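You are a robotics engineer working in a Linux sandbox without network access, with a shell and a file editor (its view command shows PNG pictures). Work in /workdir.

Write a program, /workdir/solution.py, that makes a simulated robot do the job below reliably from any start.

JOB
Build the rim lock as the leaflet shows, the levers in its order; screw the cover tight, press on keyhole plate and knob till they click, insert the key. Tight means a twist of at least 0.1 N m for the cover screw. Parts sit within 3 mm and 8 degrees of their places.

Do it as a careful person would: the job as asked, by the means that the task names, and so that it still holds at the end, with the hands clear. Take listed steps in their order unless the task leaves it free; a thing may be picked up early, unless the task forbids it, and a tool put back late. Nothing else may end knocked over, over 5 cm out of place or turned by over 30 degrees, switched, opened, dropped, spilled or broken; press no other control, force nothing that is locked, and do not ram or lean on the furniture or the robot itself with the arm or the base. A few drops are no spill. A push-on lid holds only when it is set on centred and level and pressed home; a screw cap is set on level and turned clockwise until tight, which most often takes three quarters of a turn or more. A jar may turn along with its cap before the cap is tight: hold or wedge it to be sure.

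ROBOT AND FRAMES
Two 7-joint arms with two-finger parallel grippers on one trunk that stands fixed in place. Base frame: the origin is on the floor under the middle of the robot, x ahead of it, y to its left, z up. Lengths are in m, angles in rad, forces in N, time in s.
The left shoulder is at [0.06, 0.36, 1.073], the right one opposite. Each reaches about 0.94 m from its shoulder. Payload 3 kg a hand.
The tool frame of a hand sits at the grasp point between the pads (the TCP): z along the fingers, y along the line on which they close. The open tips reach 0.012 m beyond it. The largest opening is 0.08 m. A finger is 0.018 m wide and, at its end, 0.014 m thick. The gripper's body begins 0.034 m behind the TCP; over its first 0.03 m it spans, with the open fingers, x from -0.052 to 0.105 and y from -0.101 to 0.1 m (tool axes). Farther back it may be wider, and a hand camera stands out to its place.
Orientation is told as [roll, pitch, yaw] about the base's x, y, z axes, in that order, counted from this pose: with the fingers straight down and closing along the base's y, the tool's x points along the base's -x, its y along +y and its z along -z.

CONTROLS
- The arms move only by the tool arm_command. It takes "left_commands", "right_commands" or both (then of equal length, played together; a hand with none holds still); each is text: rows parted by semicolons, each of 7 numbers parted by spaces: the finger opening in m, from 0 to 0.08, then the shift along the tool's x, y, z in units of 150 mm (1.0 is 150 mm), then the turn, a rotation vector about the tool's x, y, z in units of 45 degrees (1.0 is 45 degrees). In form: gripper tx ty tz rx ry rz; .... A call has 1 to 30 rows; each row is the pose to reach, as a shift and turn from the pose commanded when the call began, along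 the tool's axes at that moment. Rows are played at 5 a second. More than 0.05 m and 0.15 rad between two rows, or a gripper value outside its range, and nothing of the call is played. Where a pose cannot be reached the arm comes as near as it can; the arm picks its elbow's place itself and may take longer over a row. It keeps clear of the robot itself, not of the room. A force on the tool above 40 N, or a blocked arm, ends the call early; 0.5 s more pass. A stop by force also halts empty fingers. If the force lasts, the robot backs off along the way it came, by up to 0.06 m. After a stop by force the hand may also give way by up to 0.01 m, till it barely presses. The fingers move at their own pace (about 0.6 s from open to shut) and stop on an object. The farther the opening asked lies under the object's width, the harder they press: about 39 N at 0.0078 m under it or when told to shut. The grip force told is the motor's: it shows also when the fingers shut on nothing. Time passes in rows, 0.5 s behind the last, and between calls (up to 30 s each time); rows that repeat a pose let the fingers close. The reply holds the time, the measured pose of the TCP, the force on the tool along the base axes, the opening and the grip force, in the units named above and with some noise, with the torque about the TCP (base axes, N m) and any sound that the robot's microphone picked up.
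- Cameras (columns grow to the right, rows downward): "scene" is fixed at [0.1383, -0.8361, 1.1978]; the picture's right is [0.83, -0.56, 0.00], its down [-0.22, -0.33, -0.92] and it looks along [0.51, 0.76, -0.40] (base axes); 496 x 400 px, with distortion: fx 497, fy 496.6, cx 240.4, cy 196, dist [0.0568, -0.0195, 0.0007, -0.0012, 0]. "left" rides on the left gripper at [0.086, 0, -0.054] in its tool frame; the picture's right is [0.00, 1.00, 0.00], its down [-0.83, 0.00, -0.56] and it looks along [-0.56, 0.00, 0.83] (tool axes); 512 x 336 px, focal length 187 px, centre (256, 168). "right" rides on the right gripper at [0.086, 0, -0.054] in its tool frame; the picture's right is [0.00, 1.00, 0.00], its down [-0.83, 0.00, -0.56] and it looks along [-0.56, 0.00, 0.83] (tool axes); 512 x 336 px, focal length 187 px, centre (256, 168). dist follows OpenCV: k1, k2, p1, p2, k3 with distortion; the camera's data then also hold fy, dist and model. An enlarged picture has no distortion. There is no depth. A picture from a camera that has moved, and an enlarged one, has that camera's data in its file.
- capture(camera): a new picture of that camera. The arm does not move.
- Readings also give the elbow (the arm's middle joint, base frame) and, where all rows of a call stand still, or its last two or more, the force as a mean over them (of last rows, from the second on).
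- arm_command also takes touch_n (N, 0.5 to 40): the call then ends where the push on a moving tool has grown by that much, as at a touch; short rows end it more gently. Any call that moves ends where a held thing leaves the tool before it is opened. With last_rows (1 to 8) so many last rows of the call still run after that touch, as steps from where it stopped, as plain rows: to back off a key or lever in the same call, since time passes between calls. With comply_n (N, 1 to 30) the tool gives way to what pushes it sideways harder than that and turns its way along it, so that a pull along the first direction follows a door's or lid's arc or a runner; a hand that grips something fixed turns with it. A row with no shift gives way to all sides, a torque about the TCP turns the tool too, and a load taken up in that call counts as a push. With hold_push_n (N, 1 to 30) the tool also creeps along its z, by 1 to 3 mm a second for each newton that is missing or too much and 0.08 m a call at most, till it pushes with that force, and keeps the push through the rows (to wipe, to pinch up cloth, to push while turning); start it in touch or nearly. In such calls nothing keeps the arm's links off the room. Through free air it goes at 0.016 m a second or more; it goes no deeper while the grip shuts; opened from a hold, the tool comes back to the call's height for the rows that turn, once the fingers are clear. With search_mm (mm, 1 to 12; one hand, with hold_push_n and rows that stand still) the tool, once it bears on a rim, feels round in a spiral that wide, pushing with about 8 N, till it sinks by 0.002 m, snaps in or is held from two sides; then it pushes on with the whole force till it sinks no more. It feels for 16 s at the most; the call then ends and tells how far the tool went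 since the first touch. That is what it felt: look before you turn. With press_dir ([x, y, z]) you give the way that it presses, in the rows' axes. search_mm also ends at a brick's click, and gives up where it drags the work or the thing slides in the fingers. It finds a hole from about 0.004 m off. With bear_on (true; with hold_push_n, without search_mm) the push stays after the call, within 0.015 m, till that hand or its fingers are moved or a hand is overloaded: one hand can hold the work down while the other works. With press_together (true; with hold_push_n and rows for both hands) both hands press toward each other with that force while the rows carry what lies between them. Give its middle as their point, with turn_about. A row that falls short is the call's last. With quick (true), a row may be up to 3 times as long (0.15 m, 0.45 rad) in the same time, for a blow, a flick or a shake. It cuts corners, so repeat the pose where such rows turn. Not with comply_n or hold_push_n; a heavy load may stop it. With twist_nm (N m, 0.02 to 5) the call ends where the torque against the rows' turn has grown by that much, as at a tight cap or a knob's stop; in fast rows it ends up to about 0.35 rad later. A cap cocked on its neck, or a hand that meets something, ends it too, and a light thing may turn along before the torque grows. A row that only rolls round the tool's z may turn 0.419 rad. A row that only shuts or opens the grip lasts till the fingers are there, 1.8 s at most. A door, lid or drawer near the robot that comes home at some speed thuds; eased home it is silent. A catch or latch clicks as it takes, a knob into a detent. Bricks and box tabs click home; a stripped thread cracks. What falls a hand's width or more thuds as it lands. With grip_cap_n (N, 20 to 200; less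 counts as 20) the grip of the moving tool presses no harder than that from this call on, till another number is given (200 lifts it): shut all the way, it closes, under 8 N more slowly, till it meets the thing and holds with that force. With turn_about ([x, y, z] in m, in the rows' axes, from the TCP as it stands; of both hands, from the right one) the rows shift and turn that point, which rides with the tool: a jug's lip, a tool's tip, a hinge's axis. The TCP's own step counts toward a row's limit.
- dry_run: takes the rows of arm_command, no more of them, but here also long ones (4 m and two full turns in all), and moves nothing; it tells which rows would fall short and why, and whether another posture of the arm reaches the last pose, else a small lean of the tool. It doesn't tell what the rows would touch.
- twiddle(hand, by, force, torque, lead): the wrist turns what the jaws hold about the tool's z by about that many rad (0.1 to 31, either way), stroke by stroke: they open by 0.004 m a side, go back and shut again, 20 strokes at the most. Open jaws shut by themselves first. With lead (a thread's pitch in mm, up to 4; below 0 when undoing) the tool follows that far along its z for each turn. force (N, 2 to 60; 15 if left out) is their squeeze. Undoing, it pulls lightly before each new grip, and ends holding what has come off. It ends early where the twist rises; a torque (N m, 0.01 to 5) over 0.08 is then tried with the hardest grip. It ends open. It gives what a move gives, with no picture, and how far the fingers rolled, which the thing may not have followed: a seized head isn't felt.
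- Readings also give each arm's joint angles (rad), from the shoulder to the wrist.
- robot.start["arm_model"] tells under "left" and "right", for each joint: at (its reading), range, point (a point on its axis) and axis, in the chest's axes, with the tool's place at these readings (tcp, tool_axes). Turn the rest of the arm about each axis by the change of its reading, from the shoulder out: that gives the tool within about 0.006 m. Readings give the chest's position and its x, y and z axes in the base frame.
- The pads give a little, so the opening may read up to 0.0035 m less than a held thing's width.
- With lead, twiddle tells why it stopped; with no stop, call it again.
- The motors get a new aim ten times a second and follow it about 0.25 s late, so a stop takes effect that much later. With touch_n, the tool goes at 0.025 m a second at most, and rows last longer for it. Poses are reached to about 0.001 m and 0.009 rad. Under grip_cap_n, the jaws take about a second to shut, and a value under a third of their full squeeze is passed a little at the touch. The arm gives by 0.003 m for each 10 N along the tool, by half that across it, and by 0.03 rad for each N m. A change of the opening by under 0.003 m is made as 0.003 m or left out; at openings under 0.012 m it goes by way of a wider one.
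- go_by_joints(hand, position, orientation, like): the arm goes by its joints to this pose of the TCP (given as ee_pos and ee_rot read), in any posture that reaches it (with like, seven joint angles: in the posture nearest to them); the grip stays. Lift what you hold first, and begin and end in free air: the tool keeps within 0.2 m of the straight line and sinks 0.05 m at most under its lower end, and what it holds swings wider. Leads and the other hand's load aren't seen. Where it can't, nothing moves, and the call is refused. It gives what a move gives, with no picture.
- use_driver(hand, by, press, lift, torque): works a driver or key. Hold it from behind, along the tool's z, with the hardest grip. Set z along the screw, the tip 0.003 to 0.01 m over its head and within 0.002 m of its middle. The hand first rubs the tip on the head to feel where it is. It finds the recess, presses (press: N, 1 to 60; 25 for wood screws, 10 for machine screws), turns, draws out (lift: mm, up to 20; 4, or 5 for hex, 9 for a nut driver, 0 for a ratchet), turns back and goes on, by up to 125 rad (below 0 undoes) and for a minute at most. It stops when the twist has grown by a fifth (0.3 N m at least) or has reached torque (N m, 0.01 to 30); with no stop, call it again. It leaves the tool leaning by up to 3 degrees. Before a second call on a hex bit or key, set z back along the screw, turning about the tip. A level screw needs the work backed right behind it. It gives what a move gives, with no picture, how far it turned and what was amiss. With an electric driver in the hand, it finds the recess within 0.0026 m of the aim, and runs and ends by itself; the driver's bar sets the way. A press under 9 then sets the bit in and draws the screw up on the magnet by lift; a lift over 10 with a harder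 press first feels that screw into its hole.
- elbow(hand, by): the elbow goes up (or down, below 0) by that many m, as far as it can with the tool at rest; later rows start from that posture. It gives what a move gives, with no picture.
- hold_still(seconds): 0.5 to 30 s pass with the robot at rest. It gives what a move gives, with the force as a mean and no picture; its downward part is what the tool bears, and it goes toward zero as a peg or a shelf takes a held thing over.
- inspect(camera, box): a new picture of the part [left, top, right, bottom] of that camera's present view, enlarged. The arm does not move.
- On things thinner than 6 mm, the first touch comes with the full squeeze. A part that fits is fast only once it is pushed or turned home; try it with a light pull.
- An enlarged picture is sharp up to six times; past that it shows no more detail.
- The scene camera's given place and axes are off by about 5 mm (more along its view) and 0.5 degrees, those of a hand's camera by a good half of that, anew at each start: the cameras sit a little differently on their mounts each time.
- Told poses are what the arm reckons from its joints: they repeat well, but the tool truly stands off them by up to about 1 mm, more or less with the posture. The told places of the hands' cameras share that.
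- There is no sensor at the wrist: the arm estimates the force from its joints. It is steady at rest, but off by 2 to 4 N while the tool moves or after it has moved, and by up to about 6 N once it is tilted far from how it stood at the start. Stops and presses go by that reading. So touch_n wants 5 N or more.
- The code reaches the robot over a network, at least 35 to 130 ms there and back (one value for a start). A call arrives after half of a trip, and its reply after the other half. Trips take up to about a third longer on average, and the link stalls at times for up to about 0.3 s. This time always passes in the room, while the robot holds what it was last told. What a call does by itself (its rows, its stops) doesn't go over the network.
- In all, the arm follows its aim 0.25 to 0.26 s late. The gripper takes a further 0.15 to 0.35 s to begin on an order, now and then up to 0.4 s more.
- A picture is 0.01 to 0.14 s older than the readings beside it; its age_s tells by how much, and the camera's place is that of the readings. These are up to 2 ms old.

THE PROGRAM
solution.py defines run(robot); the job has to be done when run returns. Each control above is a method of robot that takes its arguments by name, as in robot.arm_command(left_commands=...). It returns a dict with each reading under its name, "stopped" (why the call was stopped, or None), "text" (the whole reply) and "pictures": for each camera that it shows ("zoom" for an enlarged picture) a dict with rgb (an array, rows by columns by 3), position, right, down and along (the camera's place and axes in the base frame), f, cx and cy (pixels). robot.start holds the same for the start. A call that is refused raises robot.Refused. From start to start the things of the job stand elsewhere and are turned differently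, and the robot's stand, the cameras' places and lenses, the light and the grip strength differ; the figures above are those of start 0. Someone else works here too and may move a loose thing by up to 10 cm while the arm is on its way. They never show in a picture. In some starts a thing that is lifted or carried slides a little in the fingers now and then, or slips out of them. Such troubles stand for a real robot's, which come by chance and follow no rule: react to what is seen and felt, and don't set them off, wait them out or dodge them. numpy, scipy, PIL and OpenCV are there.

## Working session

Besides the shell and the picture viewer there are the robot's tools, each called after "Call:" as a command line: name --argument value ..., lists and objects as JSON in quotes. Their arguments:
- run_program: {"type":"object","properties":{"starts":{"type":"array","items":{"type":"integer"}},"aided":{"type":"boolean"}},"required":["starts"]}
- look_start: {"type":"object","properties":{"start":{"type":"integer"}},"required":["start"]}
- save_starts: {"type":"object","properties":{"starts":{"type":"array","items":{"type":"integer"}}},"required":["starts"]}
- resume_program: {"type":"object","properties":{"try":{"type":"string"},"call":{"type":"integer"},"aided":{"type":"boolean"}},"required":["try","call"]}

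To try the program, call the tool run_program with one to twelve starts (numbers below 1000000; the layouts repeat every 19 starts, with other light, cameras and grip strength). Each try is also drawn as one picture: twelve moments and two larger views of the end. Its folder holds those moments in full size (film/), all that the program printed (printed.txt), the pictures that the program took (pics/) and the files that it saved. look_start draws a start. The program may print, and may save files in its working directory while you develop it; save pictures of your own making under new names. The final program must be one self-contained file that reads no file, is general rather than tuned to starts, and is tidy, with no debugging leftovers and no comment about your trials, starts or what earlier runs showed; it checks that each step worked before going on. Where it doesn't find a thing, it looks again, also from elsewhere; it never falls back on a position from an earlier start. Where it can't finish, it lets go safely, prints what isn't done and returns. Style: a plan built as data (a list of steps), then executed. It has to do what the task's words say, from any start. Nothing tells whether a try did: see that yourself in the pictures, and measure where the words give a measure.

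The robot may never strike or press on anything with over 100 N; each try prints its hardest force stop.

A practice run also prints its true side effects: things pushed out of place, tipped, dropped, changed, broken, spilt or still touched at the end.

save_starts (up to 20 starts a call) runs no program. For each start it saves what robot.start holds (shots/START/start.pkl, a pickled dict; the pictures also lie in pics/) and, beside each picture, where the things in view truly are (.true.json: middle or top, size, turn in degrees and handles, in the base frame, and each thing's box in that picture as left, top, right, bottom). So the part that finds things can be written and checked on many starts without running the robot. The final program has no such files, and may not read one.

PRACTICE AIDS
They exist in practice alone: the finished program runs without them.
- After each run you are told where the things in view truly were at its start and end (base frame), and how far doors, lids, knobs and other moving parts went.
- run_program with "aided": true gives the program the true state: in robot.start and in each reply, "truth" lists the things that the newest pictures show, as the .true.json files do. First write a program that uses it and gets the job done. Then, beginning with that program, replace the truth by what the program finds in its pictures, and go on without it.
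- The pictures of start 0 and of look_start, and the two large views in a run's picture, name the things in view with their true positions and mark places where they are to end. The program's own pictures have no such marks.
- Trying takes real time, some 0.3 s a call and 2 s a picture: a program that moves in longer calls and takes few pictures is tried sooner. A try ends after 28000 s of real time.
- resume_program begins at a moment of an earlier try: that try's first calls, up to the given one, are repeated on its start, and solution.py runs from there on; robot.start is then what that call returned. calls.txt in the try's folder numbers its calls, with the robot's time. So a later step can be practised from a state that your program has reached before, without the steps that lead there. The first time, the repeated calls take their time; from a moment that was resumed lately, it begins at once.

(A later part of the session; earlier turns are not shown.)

```bash
cd /workdir; cat src/c_vision.py src/d_arm.py
```

```text
from a_geometry import *

# ----------------------------------------------------------------------------
# Finding a shape's pose from the edges in pictures
# ----------------------------------------------------------------------------


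class Picture:
    """One picture with its camera's pose; `blockers` lists the (shape, pose) pairs in the way."""

    DIRECTIONS = 12
    FAINT = 0.04

    def __init__(self, data, correction=np.eye(4)):
        self.rgb, self.focal = data["rgb"], float(data["f"])
        self.centre = np.array([data["cx"], data["cy"]], np.float32) - 0.5
        axes = Rotation.from_matrix(np.c_[data["right"], data["down"], data["along"]])
        self.told = pose(1000 * np.asarray(data["position"]), axes.as_matrix())
        self.camera = self.told @ correction
        self.blockers = []
        image = cv2.GaussianBlur(np.sqrt(self.rgb.astype(np.float32) + 6), (0, 0), 0.9)
        self.gx = cv2.Sobel(image, cv2.CV_32F, 1, 0, scale=1 / 8)
        self.gy = cv2.Sobel(image, cv2.CV_32F, 0, 1, scale=1 / 8)
        self._distances = None

    def pixels(self, local):
        return self.centre + local[..., :2] * (self.focal / np.maximum(local[..., 2:], 1))

    def project(self, points):
        return self.pixels(apply(inverse(self.camera), points))

    def inside(self, pixels, border=2):
        size = np.array(self.rgb.shape[1::-1])
        return ((pixels >= border) & (pixels <= size - 1 - border)).all(-1)

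    def on_plane(self, pixels, z):
        """Where the rays through these pixels meet the level plane at height z."""
        rays = np.c_[(np.atleast_2d(pixels) - self.centre) / self.focal,
                     np.ones(len(np.atleast_2d(pixels)))] @ self.camera[:3, :3].T
        return self.camera[:3, 3] + rays * ((z - self.camera[2, 3]) / rays[:, 2:])

    def unblocked(self, points, margin=0.5):
        free = self.inside(self.project(points))
        for shape, place in self.blockers:
            back = inverse(place)
            free[free] = ~shape.hides(apply(back, points[free]),
                                      apply(back, self.camera[:3, 3]), margin)
        return free

    def edges_of(self, shape, place):
        """The shape's edge points that show here, and their normals in the picture."""
        shown = shape.seen_from(apply(inverse(place), self.camera[:3, 3]))
        shown = shown[self.unblocked(apply(place, shape.points[shown]))]
        points = shape.points[shown]
        along = (self.project(apply(place, points + 0.05 * shape.tangents[shown]))
                 - self.project(apply(place, points)))
        length = np.linalg.norm(along, axis=1)
        keep = length > 0.3 * np.max(length, initial=0)
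        return points[keep], unit(along[keep]) @ np.array([[0.0, 1.0], [-1.0, 0.0]])

    def nearest_edges(self, pixels, normals, reach):
        """Offset along each normal to the best edge within reach (px), and its strength."""
        steps = np.arange(-int(reach) - 2, int(reach) + 3)
        where = (pixels[:, None] + steps[None, :, None] * normals[:, None]).astype(np.float32)
        gx, gy = (cv2.remap(g, where[..., 0], where[..., 1], cv2.INTER_LINEAR)
                  for g in (self.gx, self.gy))
        nx, ny = normals[:, 0, None, None], normals[:, 1, None, None]
        across = np.linalg.norm(gx * nx + gy * ny, axis=2)
        along = np.linalg.norm(gx * ny - gy * nx, axis=2)[:, 1:-1]
        before, here, after = across[:, :-2], across[:, 1:-1], across[:, 2:]
        peak = (here > before) & (here >= after) & (here > self.FAINT) & (along < 0.6 * here)
        offset = steps[1:-1] + 0.5 * (before - after) / np.minimum(before - 2 * here + after, -1e-6)
        strength = np.where(peak, here / (here + 0.15), 0)
        best = (strength * np.exp(-2 * (offset / (reach + 1)) ** 2)).argmax(1)
        rows = np.arange(len(pixels))
        return offset[rows, best], strength[rows, best]

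    def edge_distances(self):
        """For each direction, a map of the distance (px) to the nearest edge of that direction."""
        if self._distances is None:
            xx, yy, xy = ((a * b).sum(2) for a, b in
                          ((self.gx, self.gx), (self.gy, self.gy), (self.gx, self.gy)))
            angle = 0.5 * np.arctan2(2 * xy, xx - yy)
            size = np.sqrt(0.5 * (xx + yy + np.hypot(xx - yy, 2 * xy)))
            floor = max(0.09, 3.5 * float(np.median(size)))
            dx, dy = ((400 * size * f(angle)).astype(np.int16) for f in (np.cos, np.sin))
            edges = cv2.Canny(dx, dy, 400 * floor, 640 * floor, L2gradient=True) > 0
            maps = []
            for k in range(self.DIRECTIONS):
                fits = edges & (np.abs(wrap(np.degrees(angle) - 180 * k / self.DIRECTIONS, 180)) < 16)
                maps.append(cv2.distanceTransform((~fits).astype(np.uint8), cv2.DIST_L2, 3))
            self._distances = np.minimum(maps, 1000)
        return self._distances


def resampled(source, target, size):
    """A picture as another lens at the same place would show it, and which pixels it covers."""
    scale = target["f"] / source["f"]
    offset = [target[key] - scale * source[key] + (scale - 1) / 2 for key in ("cx", "cy")]
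    mapping = np.c_[scale * np.eye(2), offset]
    rgb = source["rgb"].astype(np.float32)
    covered = cv2.warpAffine(np.ones(rgb.shape[:2], np.uint8), mapping, size, flags=cv2.INTER_NEAREST)
    return cv2.warpAffine(rgb, mapping, size, borderMode=cv2.BORDER_REPLICATE), covered > 0


def grid(*spans):
    """All shifts on a grid; each span is (reach, step) for one axis."""
    axes = [np.arange(-(reach // step), reach // step + 1) * step for reach, step in spans]
    shifts = np.stack(np.meshgrid(*axes, indexing="ij"), -1).reshape(-1, len(spans))
    return np.pad(shifts, ((0, 0), (0, 3 - len(spans))))


def edge_support(picture, shape, place, shifts, slack):
    """For each shift of the place: how many of the shape's edge points meet an edge, and of how many."""
    points, normals = picture.edges_of(shape, place)
    total = len(points)
    if not total:
        return np.zeros(len(shifts)), 0
    maps = picture.edge_distances()
    local = apply(inverse(picture.camera) @ place, points).astype(np.float32)
    moves = (shifts @ picture.camera[:3, :3]).astype(np.float32)
    which = np.round(np.arctan2(normals[:, 1], normals[:, 0]) / np.pi * len(maps)).astype(int) % len(maps)
    spread = max(1.0, slack * picture.focal / np.median(local[:, 2]))
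    support, kept = np.zeros(len(shifts)), np.arange(len(shifts))
    for count in (24, 160):
        some = np.unique(np.linspace(0, total - 1, count).astype(int))
        pixels = np.rint(picture.pixels(local[some] + moves[kept, None])).astype(np.int32)
        u = np.clip(pixels[..., 0], 0, maps.shape[2] - 1)
        v = np.clip(pixels[..., 1], 0, maps.shape[1] - 1)
        near = 1 / (1 + (maps[which[some], v, u] / spread) ** 2) ** 2
        mean = np.where((u == pixels[..., 0]) & (v == pixels[..., 1]), near, 0.15).mean(1)
        support[kept] = mean * (0.8 if count == 24 else 1)
        kept = kept[np.argsort(-mean)[:150 + len(shifts) // 30]]
    return support * total, total


def best_guesses(pictures, shape, places, shifts, slack, count=4):
    """Tries every shift (base axes) of every place; gives the best poses that differ."""
    scores = np.zeros((len(places), len(shifts)), np.float32)
    for row, place in enumerate(places):
        support, totals = zip(*(edge_support(picture, shape, place, shifts, slack) for picture in pictures))
        scores[row] = sum(support) / (sum(totals) + 10)
    guesses = []
    probe = shape.corners[:: 1 + len(shape.corners) // 20]
    for index in np.argsort(-scores, axis=None)[:100 * count]:
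        row, column = np.unravel_index(index, scores.shape)
        guess = pose(shifts[column]) @ places[row]
        if all(np.abs(apply(guess, probe) - apply(other, probe)).max() > 2.5 * slack
               for other in guesses):
            guesses.append(guess)
        if len(guesses) == count:
            break
    return guesses


class Fit:
    """A fitted pose; `share` is the part of the expected edges that was found."""

    def __init__(self, place, share, count):
        self.pose, self.share, self.count = place, share, count
        self.score = share * count / (count + 20)


def refine(pictures, shape, guess, doubt, reaches=(2.0, 1.2, 0.8, 0.5, 0.35, 0.3),
           prior=None, frame=np.eye(4)):
    """Pulls the shape onto the edges.

    `doubt` gives the spread (mm, degrees) round the prior pose, along and about the axes of
    `frame`, which is given in the shape's frame.
    """
    anchor = (guess if prior is None else prior) @ frame
    stiffness = 1 / np.r_[doubt[:3], np.radians(doubt[3:])] ** 2
    place, back = guess @ frame, inverse(frame)
    share, count = 0.0, 0
    for reach in reaches:
        slopes, misses, weights, limits = [], [], [], []
        for picture in pictures:
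            points, normals = picture.edges_of(shape, place @ back)
            if not len(points):
                continue
            points = apply(back, points)
            view = inverse(picture.camera) @ place
            local = apply(view, points)
            scale = picture.focal / local[:, 2]
            offset, strength = picture.nearest_edges(picture.pixels(local), normals,
                                                     max(1.0, reach * np.median(scale)))
            pull = np.c_[normals, -(normals * local[:, :2]).sum(1) / local[:, 2]] @ view[:3, :3]
            slopes.append(np.c_[pull, np.cross(points, pull)])
            misses.append(offset / scale)
            weights.append(strength / (0.2 ** 2 + (1.0 / scale) ** 2))
            limits.append(np.maximum(reach, 1.5 / scale))
        if not slopes:
            return Fit(guess, 0.0, 0)
        slope, miss, weight, limit = map(np.concatenate, (slopes, misses, weights, limits))
        weight *= min(1, 60 / max(np.count_nonzero(weight), 1))
        drift, step = to_vector(inverse(anchor) @ place), np.zeros(6)
        for _ in range(5):
            trust = weight / (1 + ((miss - slope @ step) / (0.4 * limit)) ** 2) ** 2
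            step = np.linalg.solve(slope.T @ (slope * trust[:, None]) + np.diag(stiffness),
                                   slope.T @ (trust * miss) - stiffness * drift)
        place = place @ from_vector(step)
        found = (weight > 0) & (np.abs(miss - slope @ step) < 0.7 * limit)
        share, count = found.mean(), int(found.sum())
    return Fit(place @ back, share, count)


def best_fit(pictures, shape, guesses, doubt, favour=0.0, **options):
    """The best of the fits from these guesses; another has to beat the first one's score by `favour`."""
    fits = [refine(pictures, shape, guess, doubt, **options) for guess in guesses]
    return max(fits, key=lambda fit: fit.score + favour * (fit is fits[0]))


def search(picture, kind, area, heights, rests=(np.eye(4),), count=6):
    """Fits of a kind of thing anywhere in an area (x0, x1, y0, y1), the best first."""
    shape = kind.shape
    slack = float(np.clip(shape.radius / 14, 1.5, 6))
    step = np.degrees(2 * slack / shape.radius)
    cells = np.maximum(np.round(np.diff(area)[::2] / max(170, 2.5 * shape.radius)), 1).astype(int)
    reach = np.diff(area)[::2] / cells / 2
    shifts = grid((reach[0] + slack, 1.5 * slack), (reach[1] + slack, 1.5 * slack))
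    places = []
    for rest in rests:
        period = kind.period if tilt_of(rest) % 180 < 1 else 360
        yaws = np.linspace(0, period, int(period / step) + 1, endpoint=False)
        centred = shift(*-apply(rest, shape.middle)[:2]) @ rest
        places += [flat(area[0] + (2 * i + 1) * reach[0], area[2] + (2 * j + 1) * reach[1], z, yaw) @ centred
                   for i in range(cells[0]) for j in range(cells[1]) for z in heights for yaw in yaws]
    reaches = (2 * slack, 1.5 * slack, slack, 1.2, 0.8, 0.6)
    fits = [refine([picture], shape, guess, [10, 10, 0.5, 0.2, 0.2, 10], reaches, frame=level_frame(guess))
            for guess in best_guesses([picture], shape, places, shifts, slack, count)]
    return sorted(fits, key=lambda fit: -fit.score)


def level_frame(place):
    """The base's axes, told in the frame of a thing at this pose."""
    return pose(rotation=place[:3, :3].T)
from b_models import *
from c_vision import *

# ----------------------------------------------------------------------------
# One arm with its gripper and camera
# ----------------------------------------------------------------------------


class Arm:
    """`aim` is the commanded pose and `pose` the one read back; both are the TCP's."""

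    LONGEST = 714.0
    WRIST = (-105.0, 200.0)
    VIEW = np.array([512, 336])
    FOCAL = 186.7

    def __init__(self, robot, side):
        self.robot, self.side = robot, side
        self.sign = 1 if side == "left" else -1
        self.shoulder = np.array([60.0, 360.0 * self.sign, 1073.0])
        self.correction, self.offset, self.clicks = np.eye(4), np.zeros(3), 0
        self.read(robot.start)
        self.aim, self.opening = self.pose, min(self.width, 80.0)

    def read(self, reply):
        angles = Rotation.from_euler("xyz", reply[f"{self.side}_ee_rot"])
        position = 1000 * np.array(reply[f"{self.side}_ee_pos"]) + self.offset
        self.pose = pose(position, angles.as_matrix()) @ DOWN
        self.width = 1000 * reply[f"{self.side}_gripper_width"]
        self.push = reply[f"{self.side}_wrist_force"][2]
        self.text = reply.get("text", "")
        self.clicks += any(line.startswith("heard") and ("snap" in line or "click" in line)
                           for line in self.text.splitlines())
        return reply

    def order(self, control, **arguments):
        """Calls one of the robot's controls; tells why it was stopped, if it was."""
        try:
            return self.read(control(**arguments))["stopped"]
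        except self.robot.Refused as refusal:
            self.read(self.robot.hold_still(seconds=0.5))
            self.text = str(refusal)
            return self.text

    # -- reach

    def stretch(self, tool):
        """How far the wrist would be from the shoulder."""
        back = self.shoulder - tool[:3, 3]
        along = -back @ tool[:3, 2]
        return np.hypot(np.sqrt(max(back @ back - along ** 2, 0)) - 88, along - 207)

    def forearm(self, tool):
        """The way that the forearm would point, with the elbow up."""
        stretch = np.clip(self.stretch(tool), 300, self.LONGEST)
        dip = np.arccos((393 ** 2 + stretch ** 2 - 326 ** 2) / (2 * 393 * stretch))
        return unit(unit(tool[:3, 3] - 207 * tool[:3, 2] - self.shoulder) - (0, 0, np.tan(dip)))

    def roll(self, tool):
        """The hand's turn from the forearm's direction, counted within the wrist's range."""
        x, y, _ = self.forearm(tool) @ tool[:3, :3]
        middle = np.mean(self.WRIST)
        return wrap(self.sign * np.degrees(np.arctan2(y, -x)) - middle) + middle

    def strain(self, tool):
        """How far the wrist would be turned from its handiest angle."""
        return abs(self.roll(tool) - 30)

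    def reaches(self, tool):
        """Whether the arm gets there, without flipping its wrist for a lean."""
        return (self.stretch(tool) < self.LONGEST and self.WRIST[0] < self.roll(tool) < self.WRIST[1]
                and abs(self.roll(tool) - self.roll(upright(tool))) < 60)

    # -- moving

    def way(self, start, end, step, angle=7.0):
        """Poses along a straight line; the hand turns the way that its wrist allows."""
        swing = wrap(yaw_of(upright(end)) - yaw_of(upright(start)))
        swing += 360 * round((-self.sign * (self.roll(end) - self.roll(start)) - swing) / 360)
        lean = to_vector(inverse(turn("z", swing) @ start) @ end)[3:]
        travel = end[:3, 3] - start[:3, 3]
        turning = abs(swing) + np.degrees(np.linalg.norm(lean))
        count = int(max(np.linalg.norm(travel) / step, turning / angle)) + 1
        poses = [pose(start[:3, 3] + share * travel,
                      (turn("z", share * swing) @ start @ from_vector(np.r_[0, 0, 0, share * lean]))[:3, :3])
                 for share in np.arange(1, count + 1) / count]
        return [self.within_reach(between) for between in poses[:-1]] + [end]

    def within_reach(self, tool):
        inward = unit((self.shoulder - tool[:3, 3]) * (1, 1, 0))
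        return pose(inward * max(self.stretch(tool) - self.LONGEST - 2, 0)) @ tool

    def play(self, poses, **options):
        """Plays the poses as rows; tells whether all of them were reached."""
        for first in range(0, len(poses), 20):
            batch = poses[first:first + 20]
            rows = (to_vector(inverse(self.aim) @ target) / np.repeat([150, np.pi / 4], 3) for target in batch)
            text = ";".join(" ".join(f"{value:.5f}" for value in (self.opening / 1000, *row)) for row in rows)
            stopped = self.order(self.robot.arm_command, **{f"{self.side}_commands": text}, **options)
            self.aim = batch[-1]
            if stopped or "out of reach" in self.text:
                self.aim = self.pose
                return False
        return True

    def move(self, *targets, step=40.0, **options):
        poses, start = [], self.aim
        for target in targets:
            poses += self.way(start, target, step)
            start = target
        return self.play(poses + [start], **options)

    def settle(self, target, within, tries=6):
        """Comes to the target from aside till it is met, since the joints ignore very small steps."""
        command = target
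        for _ in range(tries):
            self.play([shift(2, 2, 4) @ command @ from_vector(np.r_[0, 0, 0, 0.008, 0.008, 0.015]), command, command])
            miss = (target - self.pose)[:3, 3]
            if np.hypot(*miss[:2]) < within:
                break
            command = pose(0.5 * miss) @ command

    def lower(self, depth, force=7.0):
        """Goes straight down by this depth, or till the push has grown by the force."""
        depths = np.linspace(0, depth, int(depth / 1.8) + 2)[1:]
        self.play([lifted(self.aim, -down) for down in (*depths, depth)], touch_n=force)

    def wiggle(self):
        """Circles with a light push till what is held sinks off a rim, then goes down till it bears again."""
        start, height = self.aim, self.pose[2, 3]
        for nudge in arc(0, 0, 1.2, count=4):
            self.play(2 * [shift(*nudge, -1.8) @ start])
            if self.pose[2, 3] < height - 1:
                break
        else:
            self.play([lifted(start, -1.8), start, start])
        self.lower(4, 5)

    def press(self, over, force):
        """Pushes down till a click or this force, then lets up; keeps the TCP over the given pose."""
        start, clicks, idle = self.aim, self.clicks, self.push
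        for _ in range(16):
            command = shift(*(over - self.pose)[:2, 3], -1.3) @ self.aim
            if not self.play([command, command]) or self.clicks > clicks or self.push - idle > force:
                break
        eased = pose((*over[:2, 3], self.pose[2, 3]), start[:3, :3])
        self.play([eased, eased])

    def twiddle(self, turns, torque):
        """Turns what stands between the fingers clockwise; tells the twist (N m) that stopped them, or 0."""
        stop = self.order(self.robot.twiddle, hand=self.side, by=2 * np.pi * turns, force=60, torque=torque,
                          lead=0.05) or ""
        self.aim, self.opening = self.pose, self.width
        reached = re.search(r"about ([\d.]+) N m", stop)
        return float(reached[1]) if reached else torque * ("torque asked for" in stop)

    def set_opening(self, width):
        width = float(np.clip(width, 0, 80))
        if width != self.opening:
            self.opening = width
            self.play([self.aim])

    # -- looking

    def camera(self):
        return self.pose @ MOUNT @ self.correction

    def window(self, points):
        """The part of the camera's view (left, top, right, bottom) that holds these points."""
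        local = apply(inverse(self.camera()), points)
        pixels = self.VIEW / 2 + self.FOCAL * local[:, :2] / np.maximum(local[:, 2:], 10)
        return np.r_[np.clip(pixels.min(0), 0, self.VIEW), np.clip(pixels.max(0), 0, self.VIEW)]

    def enlarged(self, window):
        share = np.clip(((window[2:] - window[:2]) / self.VIEW).max(), 1 / 6, 1)
        size = np.ceil(share * self.VIEW)
        corner = np.clip(np.round((window[:2] + window[2:] - size) / 2), 0, self.VIEW - size)
        reply = self.robot.inspect(camera=self.side, box=[int(v) for v in (*corner, *(corner + size))])
        return reply["pictures"]["zoom"]

    def picture(self, data):
        """The picture; the arm's poses are shifted to agree with its camera's told place."""
        picture = Picture(data, self.correction)
        picture.tool = picture.told @ inverse(MOUNT)
        change = picture.tool[:3, 3] - self.pose[:3, 3]
        self.offset, self.aim, self.pose = self.offset + change, pose(change) @ self.aim, picture.tool
        picture.blockers = fingers_at(picture.tool, self.width)
        return picture

    def look(self, points, margin=4.0):
        """One enlarged picture that holds these points."""
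        around = np.vstack([points + margin * np.array(way) for way in np.vstack([np.eye(3), -np.eye(3)])])
        return self.picture(self.enlarged(self.window(around)))

    def panorama(self, points, zoom):
        """One picture of these points, put together from enlarged ones."""
        window = self.window(points)
        corner, size = np.floor(window[:2]), np.ceil(window[2:] - window[:2])
        data = self.robot.capture(camera=self.side)["pictures"][self.side]
        whole = dict(data, f=zoom * data["f"], cx=zoom * (data["cx"] - corner[0]),
                     cy=zoom * (data["cy"] - corner[1]))
        extent = tuple(int(v) for v in zoom * size)
        blurred = resampled(data, whole, extent)[0]
        rgb, tile = blurred.copy(), self.VIEW / zoom
        counts = np.ceil((size - 4) / (tile - 4)).astype(int)
        for x in np.linspace(0, max(size[0] - tile[0], 0), counts[0]):
            for y in np.linspace(0, max(size[1] - tile[1], 0), counts[1]):
                start = corner + (x, y)
                piece, covered = resampled(self.enlarged(np.r_[start, start + tile]), whole, extent)
                gain = np.median((blurred[covered] + 1) / (piece[covered] + 1), axis=0)
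                rgb[covered] = gain * piece[covered]
        return self.picture(dict(whole, rgb=np.clip(rgb, 0, 255).astype(np.uint8)))

    def calibrate(self):
        """Finds how the camera sits on its mount from its view of the open fingers."""
        self.correction, pictures = np.eye(4), []
        for _, place in fingers_at(self.pose, self.width):
            picture = self.look(apply(place, FINGER.corners[FINGER.corners[:, 2] > -10]), margin=7)
            finger = inverse(self.pose) @ place
            picture.camera, picture.blockers = MOUNT, []
            pictures.append((picture, finger))
        pair = Shape.joined([(FINGER, finger) for _, finger in pictures])
        pictures = [picture for picture, _ in pictures]
        guesses = best_guesses(pictures, pair, [np.eye(4)], grid((9, 1), (9, 1), (9, 1)), 0.7)
        fit = best_fit(pictures, pair, guesses, [5, 5, 5, 0.4, 0.4, 0.4])
        self.correction = inverse(MOUNT) @ inverse(fit.pose) @ MOUNT
        return fit.share > 0.7
```

```bash
cd /workdir; cat src/e_bench.py src/f_lookout.py
```

```text
from d_arm import *

# ----------------------------------------------------------------------------
# What is known of the things on the bench, and which grasps that leaves
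# ----------------------------------------------------------------------------


class Setback(Exception):
    """Something did not go as planned; the step starts again, after a search for what is `missing`."""

    def __init__(self, reason, missing=None):
        super().__init__(reason)
        self.missing = missing


class Relief:
    """A height map of the table and the bodies on it, each widened by the margin."""

    CORNER, EXTENT, STEP = np.array([450.0, -750.0]), np.array([750.0, 1500.0]), 0.05

    def __init__(self, bodies, margin):
        self.cell = max(0.2, margin / 4)
        self.heights = np.zeros((self.EXTENT / self.cell).astype(int), np.uint16)
        solids = [apply(place, solid) for shape, place in bodies for solid in shape.volumes]
        for solid in sorted(solids, key=lambda corners: corners[:, 2].max()):
            outline = cv2.convexHull(np.ascontiguousarray(self.cells(solid)[:, ::-1]))
            top = int(max(solid[:, 2].max() - TABLE, 0) / self.STEP)
            cv2.fillConvexPoly(self.heights, outline, top)
            cv2.polylines(self.heights, [outline], True, top, 1 + int(2 * margin / self.cell))

    def cells(self, points):
        return np.rint((points[..., :2] - self.CORNER) / self.cell).astype(np.int32)

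    def clearance(self, points):
        """How far the points could sink before one of them touches."""
        cells = np.clip(self.cells(points), 0, np.array(self.heights.shape) - 1)
        return (points[..., 2] - TABLE - self.STEP * self.heights[cells[..., 0], cells[..., 1]]).min(-1)

    def settled(self, shape, place, way=(0, 0, 1)):
        """The pose moved along the way till the shape rests on what is under it; None if it can't lie there."""
        gaps = self.clearance(apply(place, shape.points)[:, None, None] + at_height(arc(0, 0, 1, count=4), 0)[:, None])
        gaps = gaps.max(1)
        near = gaps[gaps > -5]
        if len(near) < 0.7 * len(gaps) or near.min() > 6:
            return None
        return pose(-near.min() * np.divide(way, way[2])) @ place


@dataclass
class Grasp:
    """`tool` is the tool's pose in the part's frame; the part goes from `source` to `target`."""
    grip: Grip
    tool: np.ndarray
    source: np.ndarray
    target: np.ndarray
    opening: float

    def lean(self):
        return tilt_of(self.tool @ DOWN)


class Bench:
    """`loose` holds poses in the base frame, `built` the poses of fitted parts in the case."""

    def __init__(self):
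        self.loose, self.built = {}, {}

    def pose(self, name):
        return self.loose["case"] @ self.built[name] if name in self.built else self.loose[name]

    def kind(self, name):
        return CLOSED_CASE if name == "case" and "cover" in self.built else KINDS[name]

    def carrier_of(self, name):
        """The rack, the tray or the case, if this thing rests on one of them."""
        if name in self.built:
            return "case"
        middle = apply(self.loose[name], KINDS[name].shape.middle)
        for carrier in ("rack", "tray"):
            if carrier in self.loose and 5 < self.loose[name][2, 3] - TABLE < 18:
                below = apply(inverse(self.loose[carrier]), [middle]) * (1, 1, 0) + (0, 0, 1)
                if KINDS[carrier].shape.contains(below)[0]:
                    return carrier
        return None

    def load_of(self, name):
        """The things that ride on this one."""
        return [part for part in (*self.loose, *self.built) if self.carrier_of(part) == name]

    def put(self, name, place):
        """Notes a thing's new pose; what rides on it goes along."""
        for part in set(self.load_of(name)) & set(self.loose):
            self.loose[part] = place @ inverse(self.loose[name]) @ self.loose[part]
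        self.loose[name] = place

    def bodies(self, *without):
        return [(KINDS[name].shape, self.pose(name))
                for name in (*self.loose, *self.built) if name not in without]

    def ground_of(self, name):
        """The relief of all that this thing might lie on."""
        return Relief(self.bodies(name, *self.load_of(name)), 0.0)


class Planner:
    """Finds grasps of one part that the arms reach and the other things leave room for."""

    FRONT, MIDDLE = 575.0, flat(680, 20, TABLE)
    RELEASE = 2.4
    ROOMY, TIGHT = 1.5, 0.0
    LEAST = {ROOMY: 0.2, TIGHT: -0.6}

    def __init__(self, bench, name):
        self.bench, self.name = bench, name
        self.kind, others = KINDS[name], bench.bodies(name)
        self.reliefs = {margin: Relief(others, margin) for margin in (self.ROOMY, self.TIGHT, 3.0)}

    def has_room(self, arm, tool, openings, margin):
        """Whether the hand can come straight down to this pose."""
        return (arm.reaches(tool) and arm.reaches(lifted(tool, 60))
                and all(self.reliefs[margin].clearance(apply(tool, finger_points(opening))) > self.LEAST[margin]
                        for opening in openings)
                and self.reliefs[3.0].clearance(apply(tool, PALM_SKIN)) > 2.5)

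    def easiest(self, arm, place, tool, openings, margin):
        """Among the part's alike poses, the handiest that leaves the hand room."""
        places = sorted(self.kind.alike(place), key=lambda alike: arm.strain(alike @ tool))
        return next((alike for alike in places if self.has_room(arm, alike @ tool, openings, margin)), None)

    def holds(self, arm, place, grips):
        """The ways to hold the part as (grip, tool pose, margin), the plainest first."""
        ranked = []
        for rank, grip in enumerate(grips):
            for flip, lean in product((0, 180), grip.leans):
                tool = grip.tool(flip, lean)
                strain = min(arm.strain(alike @ tool) for alike in self.kind.alike(place)[::3])
                cost = 8 * rank / max(len(grips) - 1, 1) + max(lean, -2.5 * lean) + strain / 15
                ranked += [(cost, grip, tool, self.ROOMY), (cost + 10, grip, tool, self.TIGHT)]
        return [row[1:] for row in sorted(ranked, key=lambda row: row[0])]

    def grasps(self, arm, source, target, grips=None):
        """The grasps with which this arm can take the part from source to target; None is anywhere."""
        if grips is None:
            grips = self.kind.grips if source is None else self.kind.grips_at(source)
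        place = next(place for place in (target, source, self.MIDDLE) if place is not None)
        for grip, tool, margin in self.holds(arm, place, grips):
            end = None
            if target is not None:
                end = self.easiest(arm, target, tool, [grip.width, grip.width + self.RELEASE], margin)
                if end is None:
                    continue
            if source is None:
                yield Grasp(grip, tool, None, end, grip.width + 12)
                continue
            for gap in (12, 7, 4) if margin else (7, 4, self.RELEASE):
                start = self.easiest(arm, source, tool, [grip.width, grip.width + gap], margin)
                if start is not None:
                    yield Grasp(grip, tool, start, end, grip.width + gap)
                    break

    def suits(self, grasp, rest):
        """Whether a hand that holds the part so could leave it on a bare table in this resting pose."""
        fingers, palm = (apply(grasp.tool, points) for points in (finger_points(grasp.grip.width + 3), PALM_SKIN))
        return (apply(rest, fingers)[:, 2].min() > 0.3 and apply(rest, palm)[:, 2].min() > 2.6
                and not self.kind.shape.hides(fingers, apply(inverse(rest), (0, 0, 1e4))).any())

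    def free_places(self, rest):
        """Poses on the bare table between the arms, those with most room round them first."""
        relief, shape = self.reliefs[3.0], self.kind.shape
        room = relief.cell * cv2.distanceTransform((relief.heights == 0).astype(np.uint8), cv2.DIST_L2, 3)
        outline, shifts = shape.points[::1 + len(shape.points) // 80], grid((90, 10), (120, 10))
        ranked = []
        for yaw in range(-180, 180, 15) if self.kind.period or is_toppled(rest) else [0]:
            place = self.MIDDLE @ turn("z", yaw) @ shift(*-apply(rest, shape.middle)[:2]) @ rest
            points = apply(place, outline) + shifts[:, None]
            cells = relief.cells(points)
            gaps = np.minimum(room[cells[..., 0], cells[..., 1]], points[..., 0] - self.FRONT).min(1)
            ranked += [(min(gap, 30) - 0.03 * np.linalg.norm(move) - 0.03 * abs(wrap(yaw + 90)), move, place)
                       for gap, move in zip(gaps, shifts) if gap > 3]
        return [pose(move) @ place for _, move, place in sorted(ranked, key=lambda row: -row[0])[:1500]]

    def free_place(self, arm, grasp, places, taker=None, taking=()):
        """The first of the places where the arm can leave the part, for one of the `taking` grasps if given."""
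        for place in places:
            place = self.easiest(arm, place, grasp.tool, [grasp.grip.width + 12], self.ROOMY)
            if place is not None and (not taking or any(
                    self.easiest(taker, place, other.tool, [other.opening], self.ROOMY) is not None
                    for other in taking)):
                return place
        return None

    def hand_over(self, giver, taker, source, target, rest=pose()):
        """A grasp with which one arm lays the part in a resting pose where the other can take it further.

        That is to the target; a part that can stand is only stood upright if it rests on its side.
        """
        ends = [rest]
        if is_toppled(rest) and self.kind.stands:
            target, ends = None, [rest, pose()]
        elif not is_toppled(rest) and not self.kind.stands:
            return None
        taking = list(islice((grasp for grasp in self.grasps(taker, None, target, self.kind.grips_at(rest))
                              if all(self.suits(grasp, end) for end in ends)), 2))
        ends = [self.kind.grounded(source), rest] if is_toppled(source) else [rest]
        giving = (grasp for grasp in self.grasps(giver, source, None) if all(self.suits(grasp, end) for end in ends))
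        places = self.free_places(rest)
        for grasp in islice(giving, 6 if taking else 0):
            grasp.target = self.free_place(giver, grasp, places, taker, taking)
            if grasp.target is not None:
                return grasp
        return None

    def slide(self, arm, distance):
        """A grasp that slides the thing toward the arm, by as much of the distance as there is room for."""
        source = self.bench.pose(self.name)
        relief = Relief(self.bench.bodies(self.name, *self.bench.load_of(self.name)), 4.0)
        toward = pose(unit((arm.shoulder - apply(source, self.kind.shape.middle)) * (1, 1, 0)))
        moves = sorted(product(np.arange(distance, 0, -4.0), (0, 12, -12, 25, -25, 45, -45)),
                       key=lambda move: -move[0] * np.cos(np.radians(move[1])))
        grasps = list(islice(self.grasps(arm, source, None, self.kind.handles), 12))
        for (length, angle), grasp in product(moves, grasps):
            points = apply(source, np.vstack([self.kind.shape.points + (0, 0, 1.5),
                                              apply(grasp.tool, finger_points(grasp.opening)[::4])]))
            move = length * (turn("z", angle) @ toward)[:3, 3]
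            if all(relief.clearance(points + share * move) > 0 for share in (1, 0.75, 0.5, 0.25)):
                grasp.target = pose(move) @ source
                return grasp
        return None
from e_bench import *

# ----------------------------------------------------------------------------
# Looking for things and measuring them
# ----------------------------------------------------------------------------

PAINTS = {"red": (1.0, 0.0, 0.0), "yellow": (1.0, 0.85, 0.0), "green": (0.0, 1.0, 0.2), "blue": (0.0, 0.25, 1.0)}
LEVERS = [f"{colour} lever" for colour in LEVER_COLOURS]
PAINTED = grid((6, 1), (7, 1)) + (16, 0, 3)


def colour_at(picture, points):
    pixels = picture.project(points)
    pixels = np.rint(pixels[picture.inside(pixels)]).astype(int)
    return np.median(picture.rgb[pixels[:, 1], pixels[:, 0]], axis=0) if len(pixels) else np.zeros(3)


def tint_of(colour):
    return (colour + 1) / (colour + 1).sum()


def name_paints(samples):
    """Which lever each of five colour samples shows, and whether that is clear."""
    samples = np.asarray(samples, float) + 1
    best = None
    for order in permutations(LEVER_COLOURS):
        tints = np.log(samples / samples[order.index("white")])
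        tints -= tints.mean(1, keepdims=True)
        matches = [unit(tint) @ unit(PAINTS[colour] - np.mean(PAINTS[colour]))
                   for tint, colour in zip(tints, order) if colour != "white"]
        if best is None or sum(matches) > sum(best[0]):
            best = matches, order
    return [f"{colour} lever" for colour in best[1]], min(best[0]) > 0.7


class Lookout:
    """Keeps the bench's poses true to what the hands' cameras see."""

    SIDES = {
        "left": ((570, 970, 0, 470), {"tray": 0, "bolt": 0, "latch": 0, "follower": 0, "rose": 8}),
        "right": ((570, 970, -580, 30), {"case": 3, "rack": 0, "cover": 0, "screwdriver": 0}),
    }
    FOUND, SEEN, SPOTTED, CLEAR, SURE = 0.42, 0.4, 0.5, 0.6, 0.75

    def __init__(self, bench, arms):
        self.bench, self.arms, self.tints = bench, arms, {}

    def screen(self, pictures, arm, *without):
        """Tells the pictures what stands in their way."""
        hands = [body for other in self.arms for body in fingers_at(other.pose, other.width)]
        hands += [(PALM, other.pose) for other in self.arms if other is not arm]
        for picture in pictures:
            picture.blockers = hands + self.bench.bodies("mat", "leaflet", *without)
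        return pictures

    def overview(self, arm, area, zoom=3):
        region = at_height(rectangle(area[0] - 20, area[1] + 20, area[2] - 30, area[3] + 30), TABLE)
        return arm.panorama(region, zoom)

    def survey(self, arm):
        """Notes what is still unknown on this arm's side; tells whether nothing is missing now."""
        area, heights = self.SIDES[arm.side]
        picture = self.overview(arm, area)
        for name, height in heights.items():
            if name not in self.bench.loose:
                fit = search(picture, KINDS[name], area, [TABLE + height])[0]
                if fit.score > self.FOUND:
                    self.bench.loose[name] = fit.pose
        wanted = list(heights)
        if "case" in self.bench.loose:
            self.bench.loose.setdefault("mat", lifted(self.bench.pose("case"), -3))
        if "rack" in heights and "rack" in self.bench.loose:
            for name, place in RACK_PLACES.items():
                self.bench.loose.setdefault(name, self.bench.pose("rack") @ place)
        if "tray" in heights:
            wanted += LEVERS
            if LEVERS[0] not in self.bench.loose:
                self.find_levers(picture, area)
        return all(name in self.bench.loose for name in wanted)

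    def find_levers(self, picture, area):
        places = []
        for fit in search(picture, LEVER, area, [TABLE + 16], count=14):
            middle = apply(fit.pose, LEVER.shape.middle)
            if fit.score > self.FOUND and all(
                    np.linalg.norm(middle - apply(other, LEVER.shape.middle)) > 25 for other in places):
                places.append(fit.pose)
        if len(places) >= len(LEVERS):
            samples = [colour_at(picture, apply(place, PAINTED)) for place in places[:len(LEVERS)]]
            names, clear = name_paints(samples)
            if clear:
                self.bench.loose.update(zip(names, places))
                self.tints.update(zip(names, map(tint_of, samples)))

    def read_leaflet(self, arm):
        """The levers in the leaflet's order, from the icons of its five lever panels; None if unclear."""
        shape, sheet = KINDS["leaflet"].shape, flat(945, -80, TABLE + 8.4)
        picture = arm.panorama(apply(sheet, shape.corners * (1, 1.7, 1.1)), 3)
        guesses = best_guesses([picture], shape, [sheet @ turn("z", yaw) for yaw in np.arange(-16, 17, 1.5)],
                               grid((80, 4), (200, 4)), 3, 6)
        fit = best_fit([picture], shape, guesses, [10, 10, 1, 0.3, 0.3, 5], reaches=(6, 4, 3, 2, 1.5, 1.5))
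        paints = [apply(fit.pose @ LEANING, grid((1, 0.25), (1, 0.25)) + icon) for icon in LEVER_ICONS]
        if fit.share < 0.7 or not picture.unblocked(np.vstack(paints), 3).all():
            return None
        self.bench.loose["leaflet"] = fit.pose
        names, clear = name_paints([colour_at(picture, paint) for paint in paints])
        return names if clear else None

    def is_itself(self, picture, name, place):
        """Tells a lever from the others by its paint."""
        if name not in LEVERS:
            return True
        paint = apply(place, PAINTED)
        paint = paint[picture.unblocked(paint)]
        tint = tint_of(colour_at(picture, paint))
        return not len(paint) or name == min(LEVERS, key=lambda lever: np.abs(self.tints[lever] - tint).sum())

    def at_rest(self, name, fit, way=(0, 0, 1)):
        """The fit set down on what is under it, if that is near."""
        place = self.bench.ground_of(name).settled(self.bench.kind(name).shape, fit.pose, way)
        return fit if place is None else Fit(place, fit.share, fit.count)

    def spot(self, pictures, name, area, likely=()):
        """The poses in which two views of an area show a thing, the clearest first.

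        It may be in one of the `likely` poses, or anywhere else, also on other things or on its side.
        """
        kind, ground = self.bench.kind(name), self.bench.ground_of(name)
        shape, heights = kind.shape, TABLE + np.array((2, 14, 28) if kind.grips else (2,))
        twins = [self.bench.pose(other) for other in (*self.bench.loose, *self.bench.built)
                 if other != name and KINDS[other] is kind and name not in LEVERS]
        starts = []
        for picture in pictures:
            picture.blockers = picture.blockers[:2]
            for rough in search(picture, kind, area, heights, kind.rests(), count=12):
                sight = picture.camera[:3, 3] - apply(rough.pose, shape.middle)
                rises = TABLE + np.arange(-3, 40, 1.5) - shape.bottom(rough.pose)
                starts.append((rough.pose, np.outer(rises / sight[2], sight), False))
        starts += [(place, grid((3, 1), (3, 1), (3, 1)), True) for place in likely]
        self.hide_behind_others(pictures, name)
        fits = []
        for start, shifts, is_likely in starts:
            fit = best_fit(pictures, shape, best_guesses(pictures, shape, [start], shifts, 1.5, 1), [5, 5, 5, 4, 4, 5],
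                           reaches=(3, 2, 1.5, 1, 0.7, 0.6), frame=pose(shape.middle))
            place = fit.pose if is_likely else ground.settled(shape, fit.pose)
            if (place is not None and fit.share > self.SPOTTED and self.is_itself(pictures[0], name, fit.pose)
                    and all(apart(place, twin) > 6 for twin in twins)):
                fits.append((fit.score + 0.05 * is_likely, place))
        places = []
        for _, place in sorted(fits, key=lambda row: -row[0]):
            if all(np.abs(apply(place, shape.corners) - apply(other, shape.corners)).max() > 5 for other in places):
                places.append(place)
        return places

    def hide_behind_others(self, pictures, name):
        for picture in pictures:
            picture.blockers = picture.blockers[:2] + self.bench.bodies("mat", "leaflet", name,
                                                                        *self.bench.load_of(name))

    def confirm(self, pictures, name, guess):
        """Fits a thing to close pictures from several sides."""
        self.hide_behind_others(pictures, name)
        return self.at_rest(name, self.follow(pictures, self.bench.kind(name), guess, [3, 3, 3, 5, 5, 5], 4, 6, 4))

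    def follow(self, pictures, kind, guess, doubt, reach, swing, rise=0.0, tilts=0):
        """Fits a thing near its guessed pose.

        It may be off by `reach` mm aside, `rise` mm in height, `swing` degrees of yaw and `tilts` steps of tilt.
        """
        if not kind.shows_yaw and tilt_of(guess) < 30:
            swing, doubt = 0, [*doubt[:5], 0.01]
        slack = float(np.clip(reach / 8, 0.5, 1.5))
        step = np.degrees(2 * slack / kind.shape.radius)
        middle = pose(apply(guess, kind.shape.middle))
        places = [middle @ turn("zxy", angles) @ inverse(middle) @ guess
                  for angles in grid((swing, step), (tilts, 1), (tilts, 1)) * (1, *2 * [min(2 * step, 12)])]
        shifts = grid((reach, slack), (reach, slack), (rise, slack))
        guesses = best_guesses(pictures, kind.shape, places, shifts, slack, 2 + tilts)
        frame = pose(kind.shape.middle) @ level_frame(guess)
        return best_fit(pictures, kind.shape, [guess, *guesses], doubt, favour=0.03 + kind.vague, frame=frame)

    def check(self, arm, name):
        """Measures a loose thing anew from close by."""
        guess, kind = self.bench.pose(name), self.bench.kind(name)
        picture = arm.look(apply(guess, kind.shape.corners), 8)
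        pictures = self.screen([picture], arm, name)
        fit = self.follow(pictures, kind, guess, [3, 3, 0.6, 0.4, 0.4, 4], 6, 6)
        if fit.share < self.SURE:
            askew = self.follow(pictures, kind, guess, [3, 3, 3, 6, 6, 4], 12, 12, 9, 2)
            if askew.share > max(fit.share + 0.12 + kind.vague, self.SPOTTED):
                sight = picture.camera[:3, 3] - apply(askew.pose, kind.shape.middle)
                fit = self.at_rest(name, askew, sight)
        if fit.share < self.SEEN or not self.is_itself(picture, name, fit.pose):
            raise Setback(f"the {name} is not where it was", name)
        if self.bench.carrier_of(name) == "rack" and name in RACK_PLACES:
            rack = self.bench.pose("rack")
            if apart(fit.pose, rack @ RACK_PLACES[name]) < 8:
                self.bench.put("rack", pose((fit.pose - rack @ RACK_PLACES[name])[:3, 3]) @ rack)
        self.bench.put(name, fit.pose)

    def view_lock(self, arms, points):
        """Each arm's picture of these points; the first arm tells where the lock is, the others follow it."""
        kind, views = self.bench.kind("case"), []
        for arm in arms:
            guess = self.bench.pose("case")
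            pair = [arm.look(apply(guess, kind.shape.corners)), arm.look(points, 6)]
            self.screen(pair, arm, "case", *(["cover"] if kind is CLOSED_CASE else []))
            fit = self.follow(pair, kind, guess, [3, 3, 1.5, 0.5, 0.5, 3], 5, 3)
            if fit.share > self.SEEN:
                if not views:
                    self.bench.put("case", fit.pose)
                pair[1].camera = self.bench.pose("case") @ inverse(fit.pose) @ pair[1].camera
                views.append((arm, pair[1]))
            elif not views:
                raise Setback("the lock is not where it was", "case")
        return views

    def screened(self, views, name):
        return [self.screen([picture], arm, name)[0] for arm, picture in views]

    def in_hand(self, views, name, tool, grasp):
        """Fits a held part, which may have slid or swung between the pads, or been gripped askew."""
        kind, pictures, best = KINDS[name], self.screened(views, name), None
        spin = 0.01 if not kind.shows_yaw else 4 if grasp.grip.round else 0.7
        step = np.degrees(1.6 / kind.shape.radius)
        for slide, swing, cock in ((6, 3 * step, 0), (12, 30, 0), (6, 15, 24)):
            places = [tool @ turn("yxz", angles) @ inverse(grasp.tool) for angles in grid((swing, step), (cock, 8))]
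            slides = grid((slide, 0.75), (cock / 8, 1), (slide, 0.75)) @ tool[:3, :3].T
            guesses = [tool @ inverse(grasp.tool), *best_guesses(pictures, kind.shape, places, slides, 0.75, 2)]
            fit = best_fit(pictures, kind.shape, guesses, [1.5, 0.4 + cock / 24, 1.5, 0.5 + cock / 8, 2, spin],
                           favour=0.06 + kind.vague, frame=grasp.tool)
            if best is None or fit.share > best.share + 0.1 + kind.vague:
                best = fit
            if best.share > self.CLEAR:
                break
        return best

    def in_lock(self, views, name, guess, play, rise=0.0):
        """Fits a part in the lock; it may stand about `play` mm off the guess, and lean a little."""
        doubt = [1.5, 1.5, play, 2 * play, 2 * play, 3 * play]
        return self.follow(self.screened(views, name), KINDS[name], guess, doubt, 2 + play, 3 * play, rise, int(play))
```

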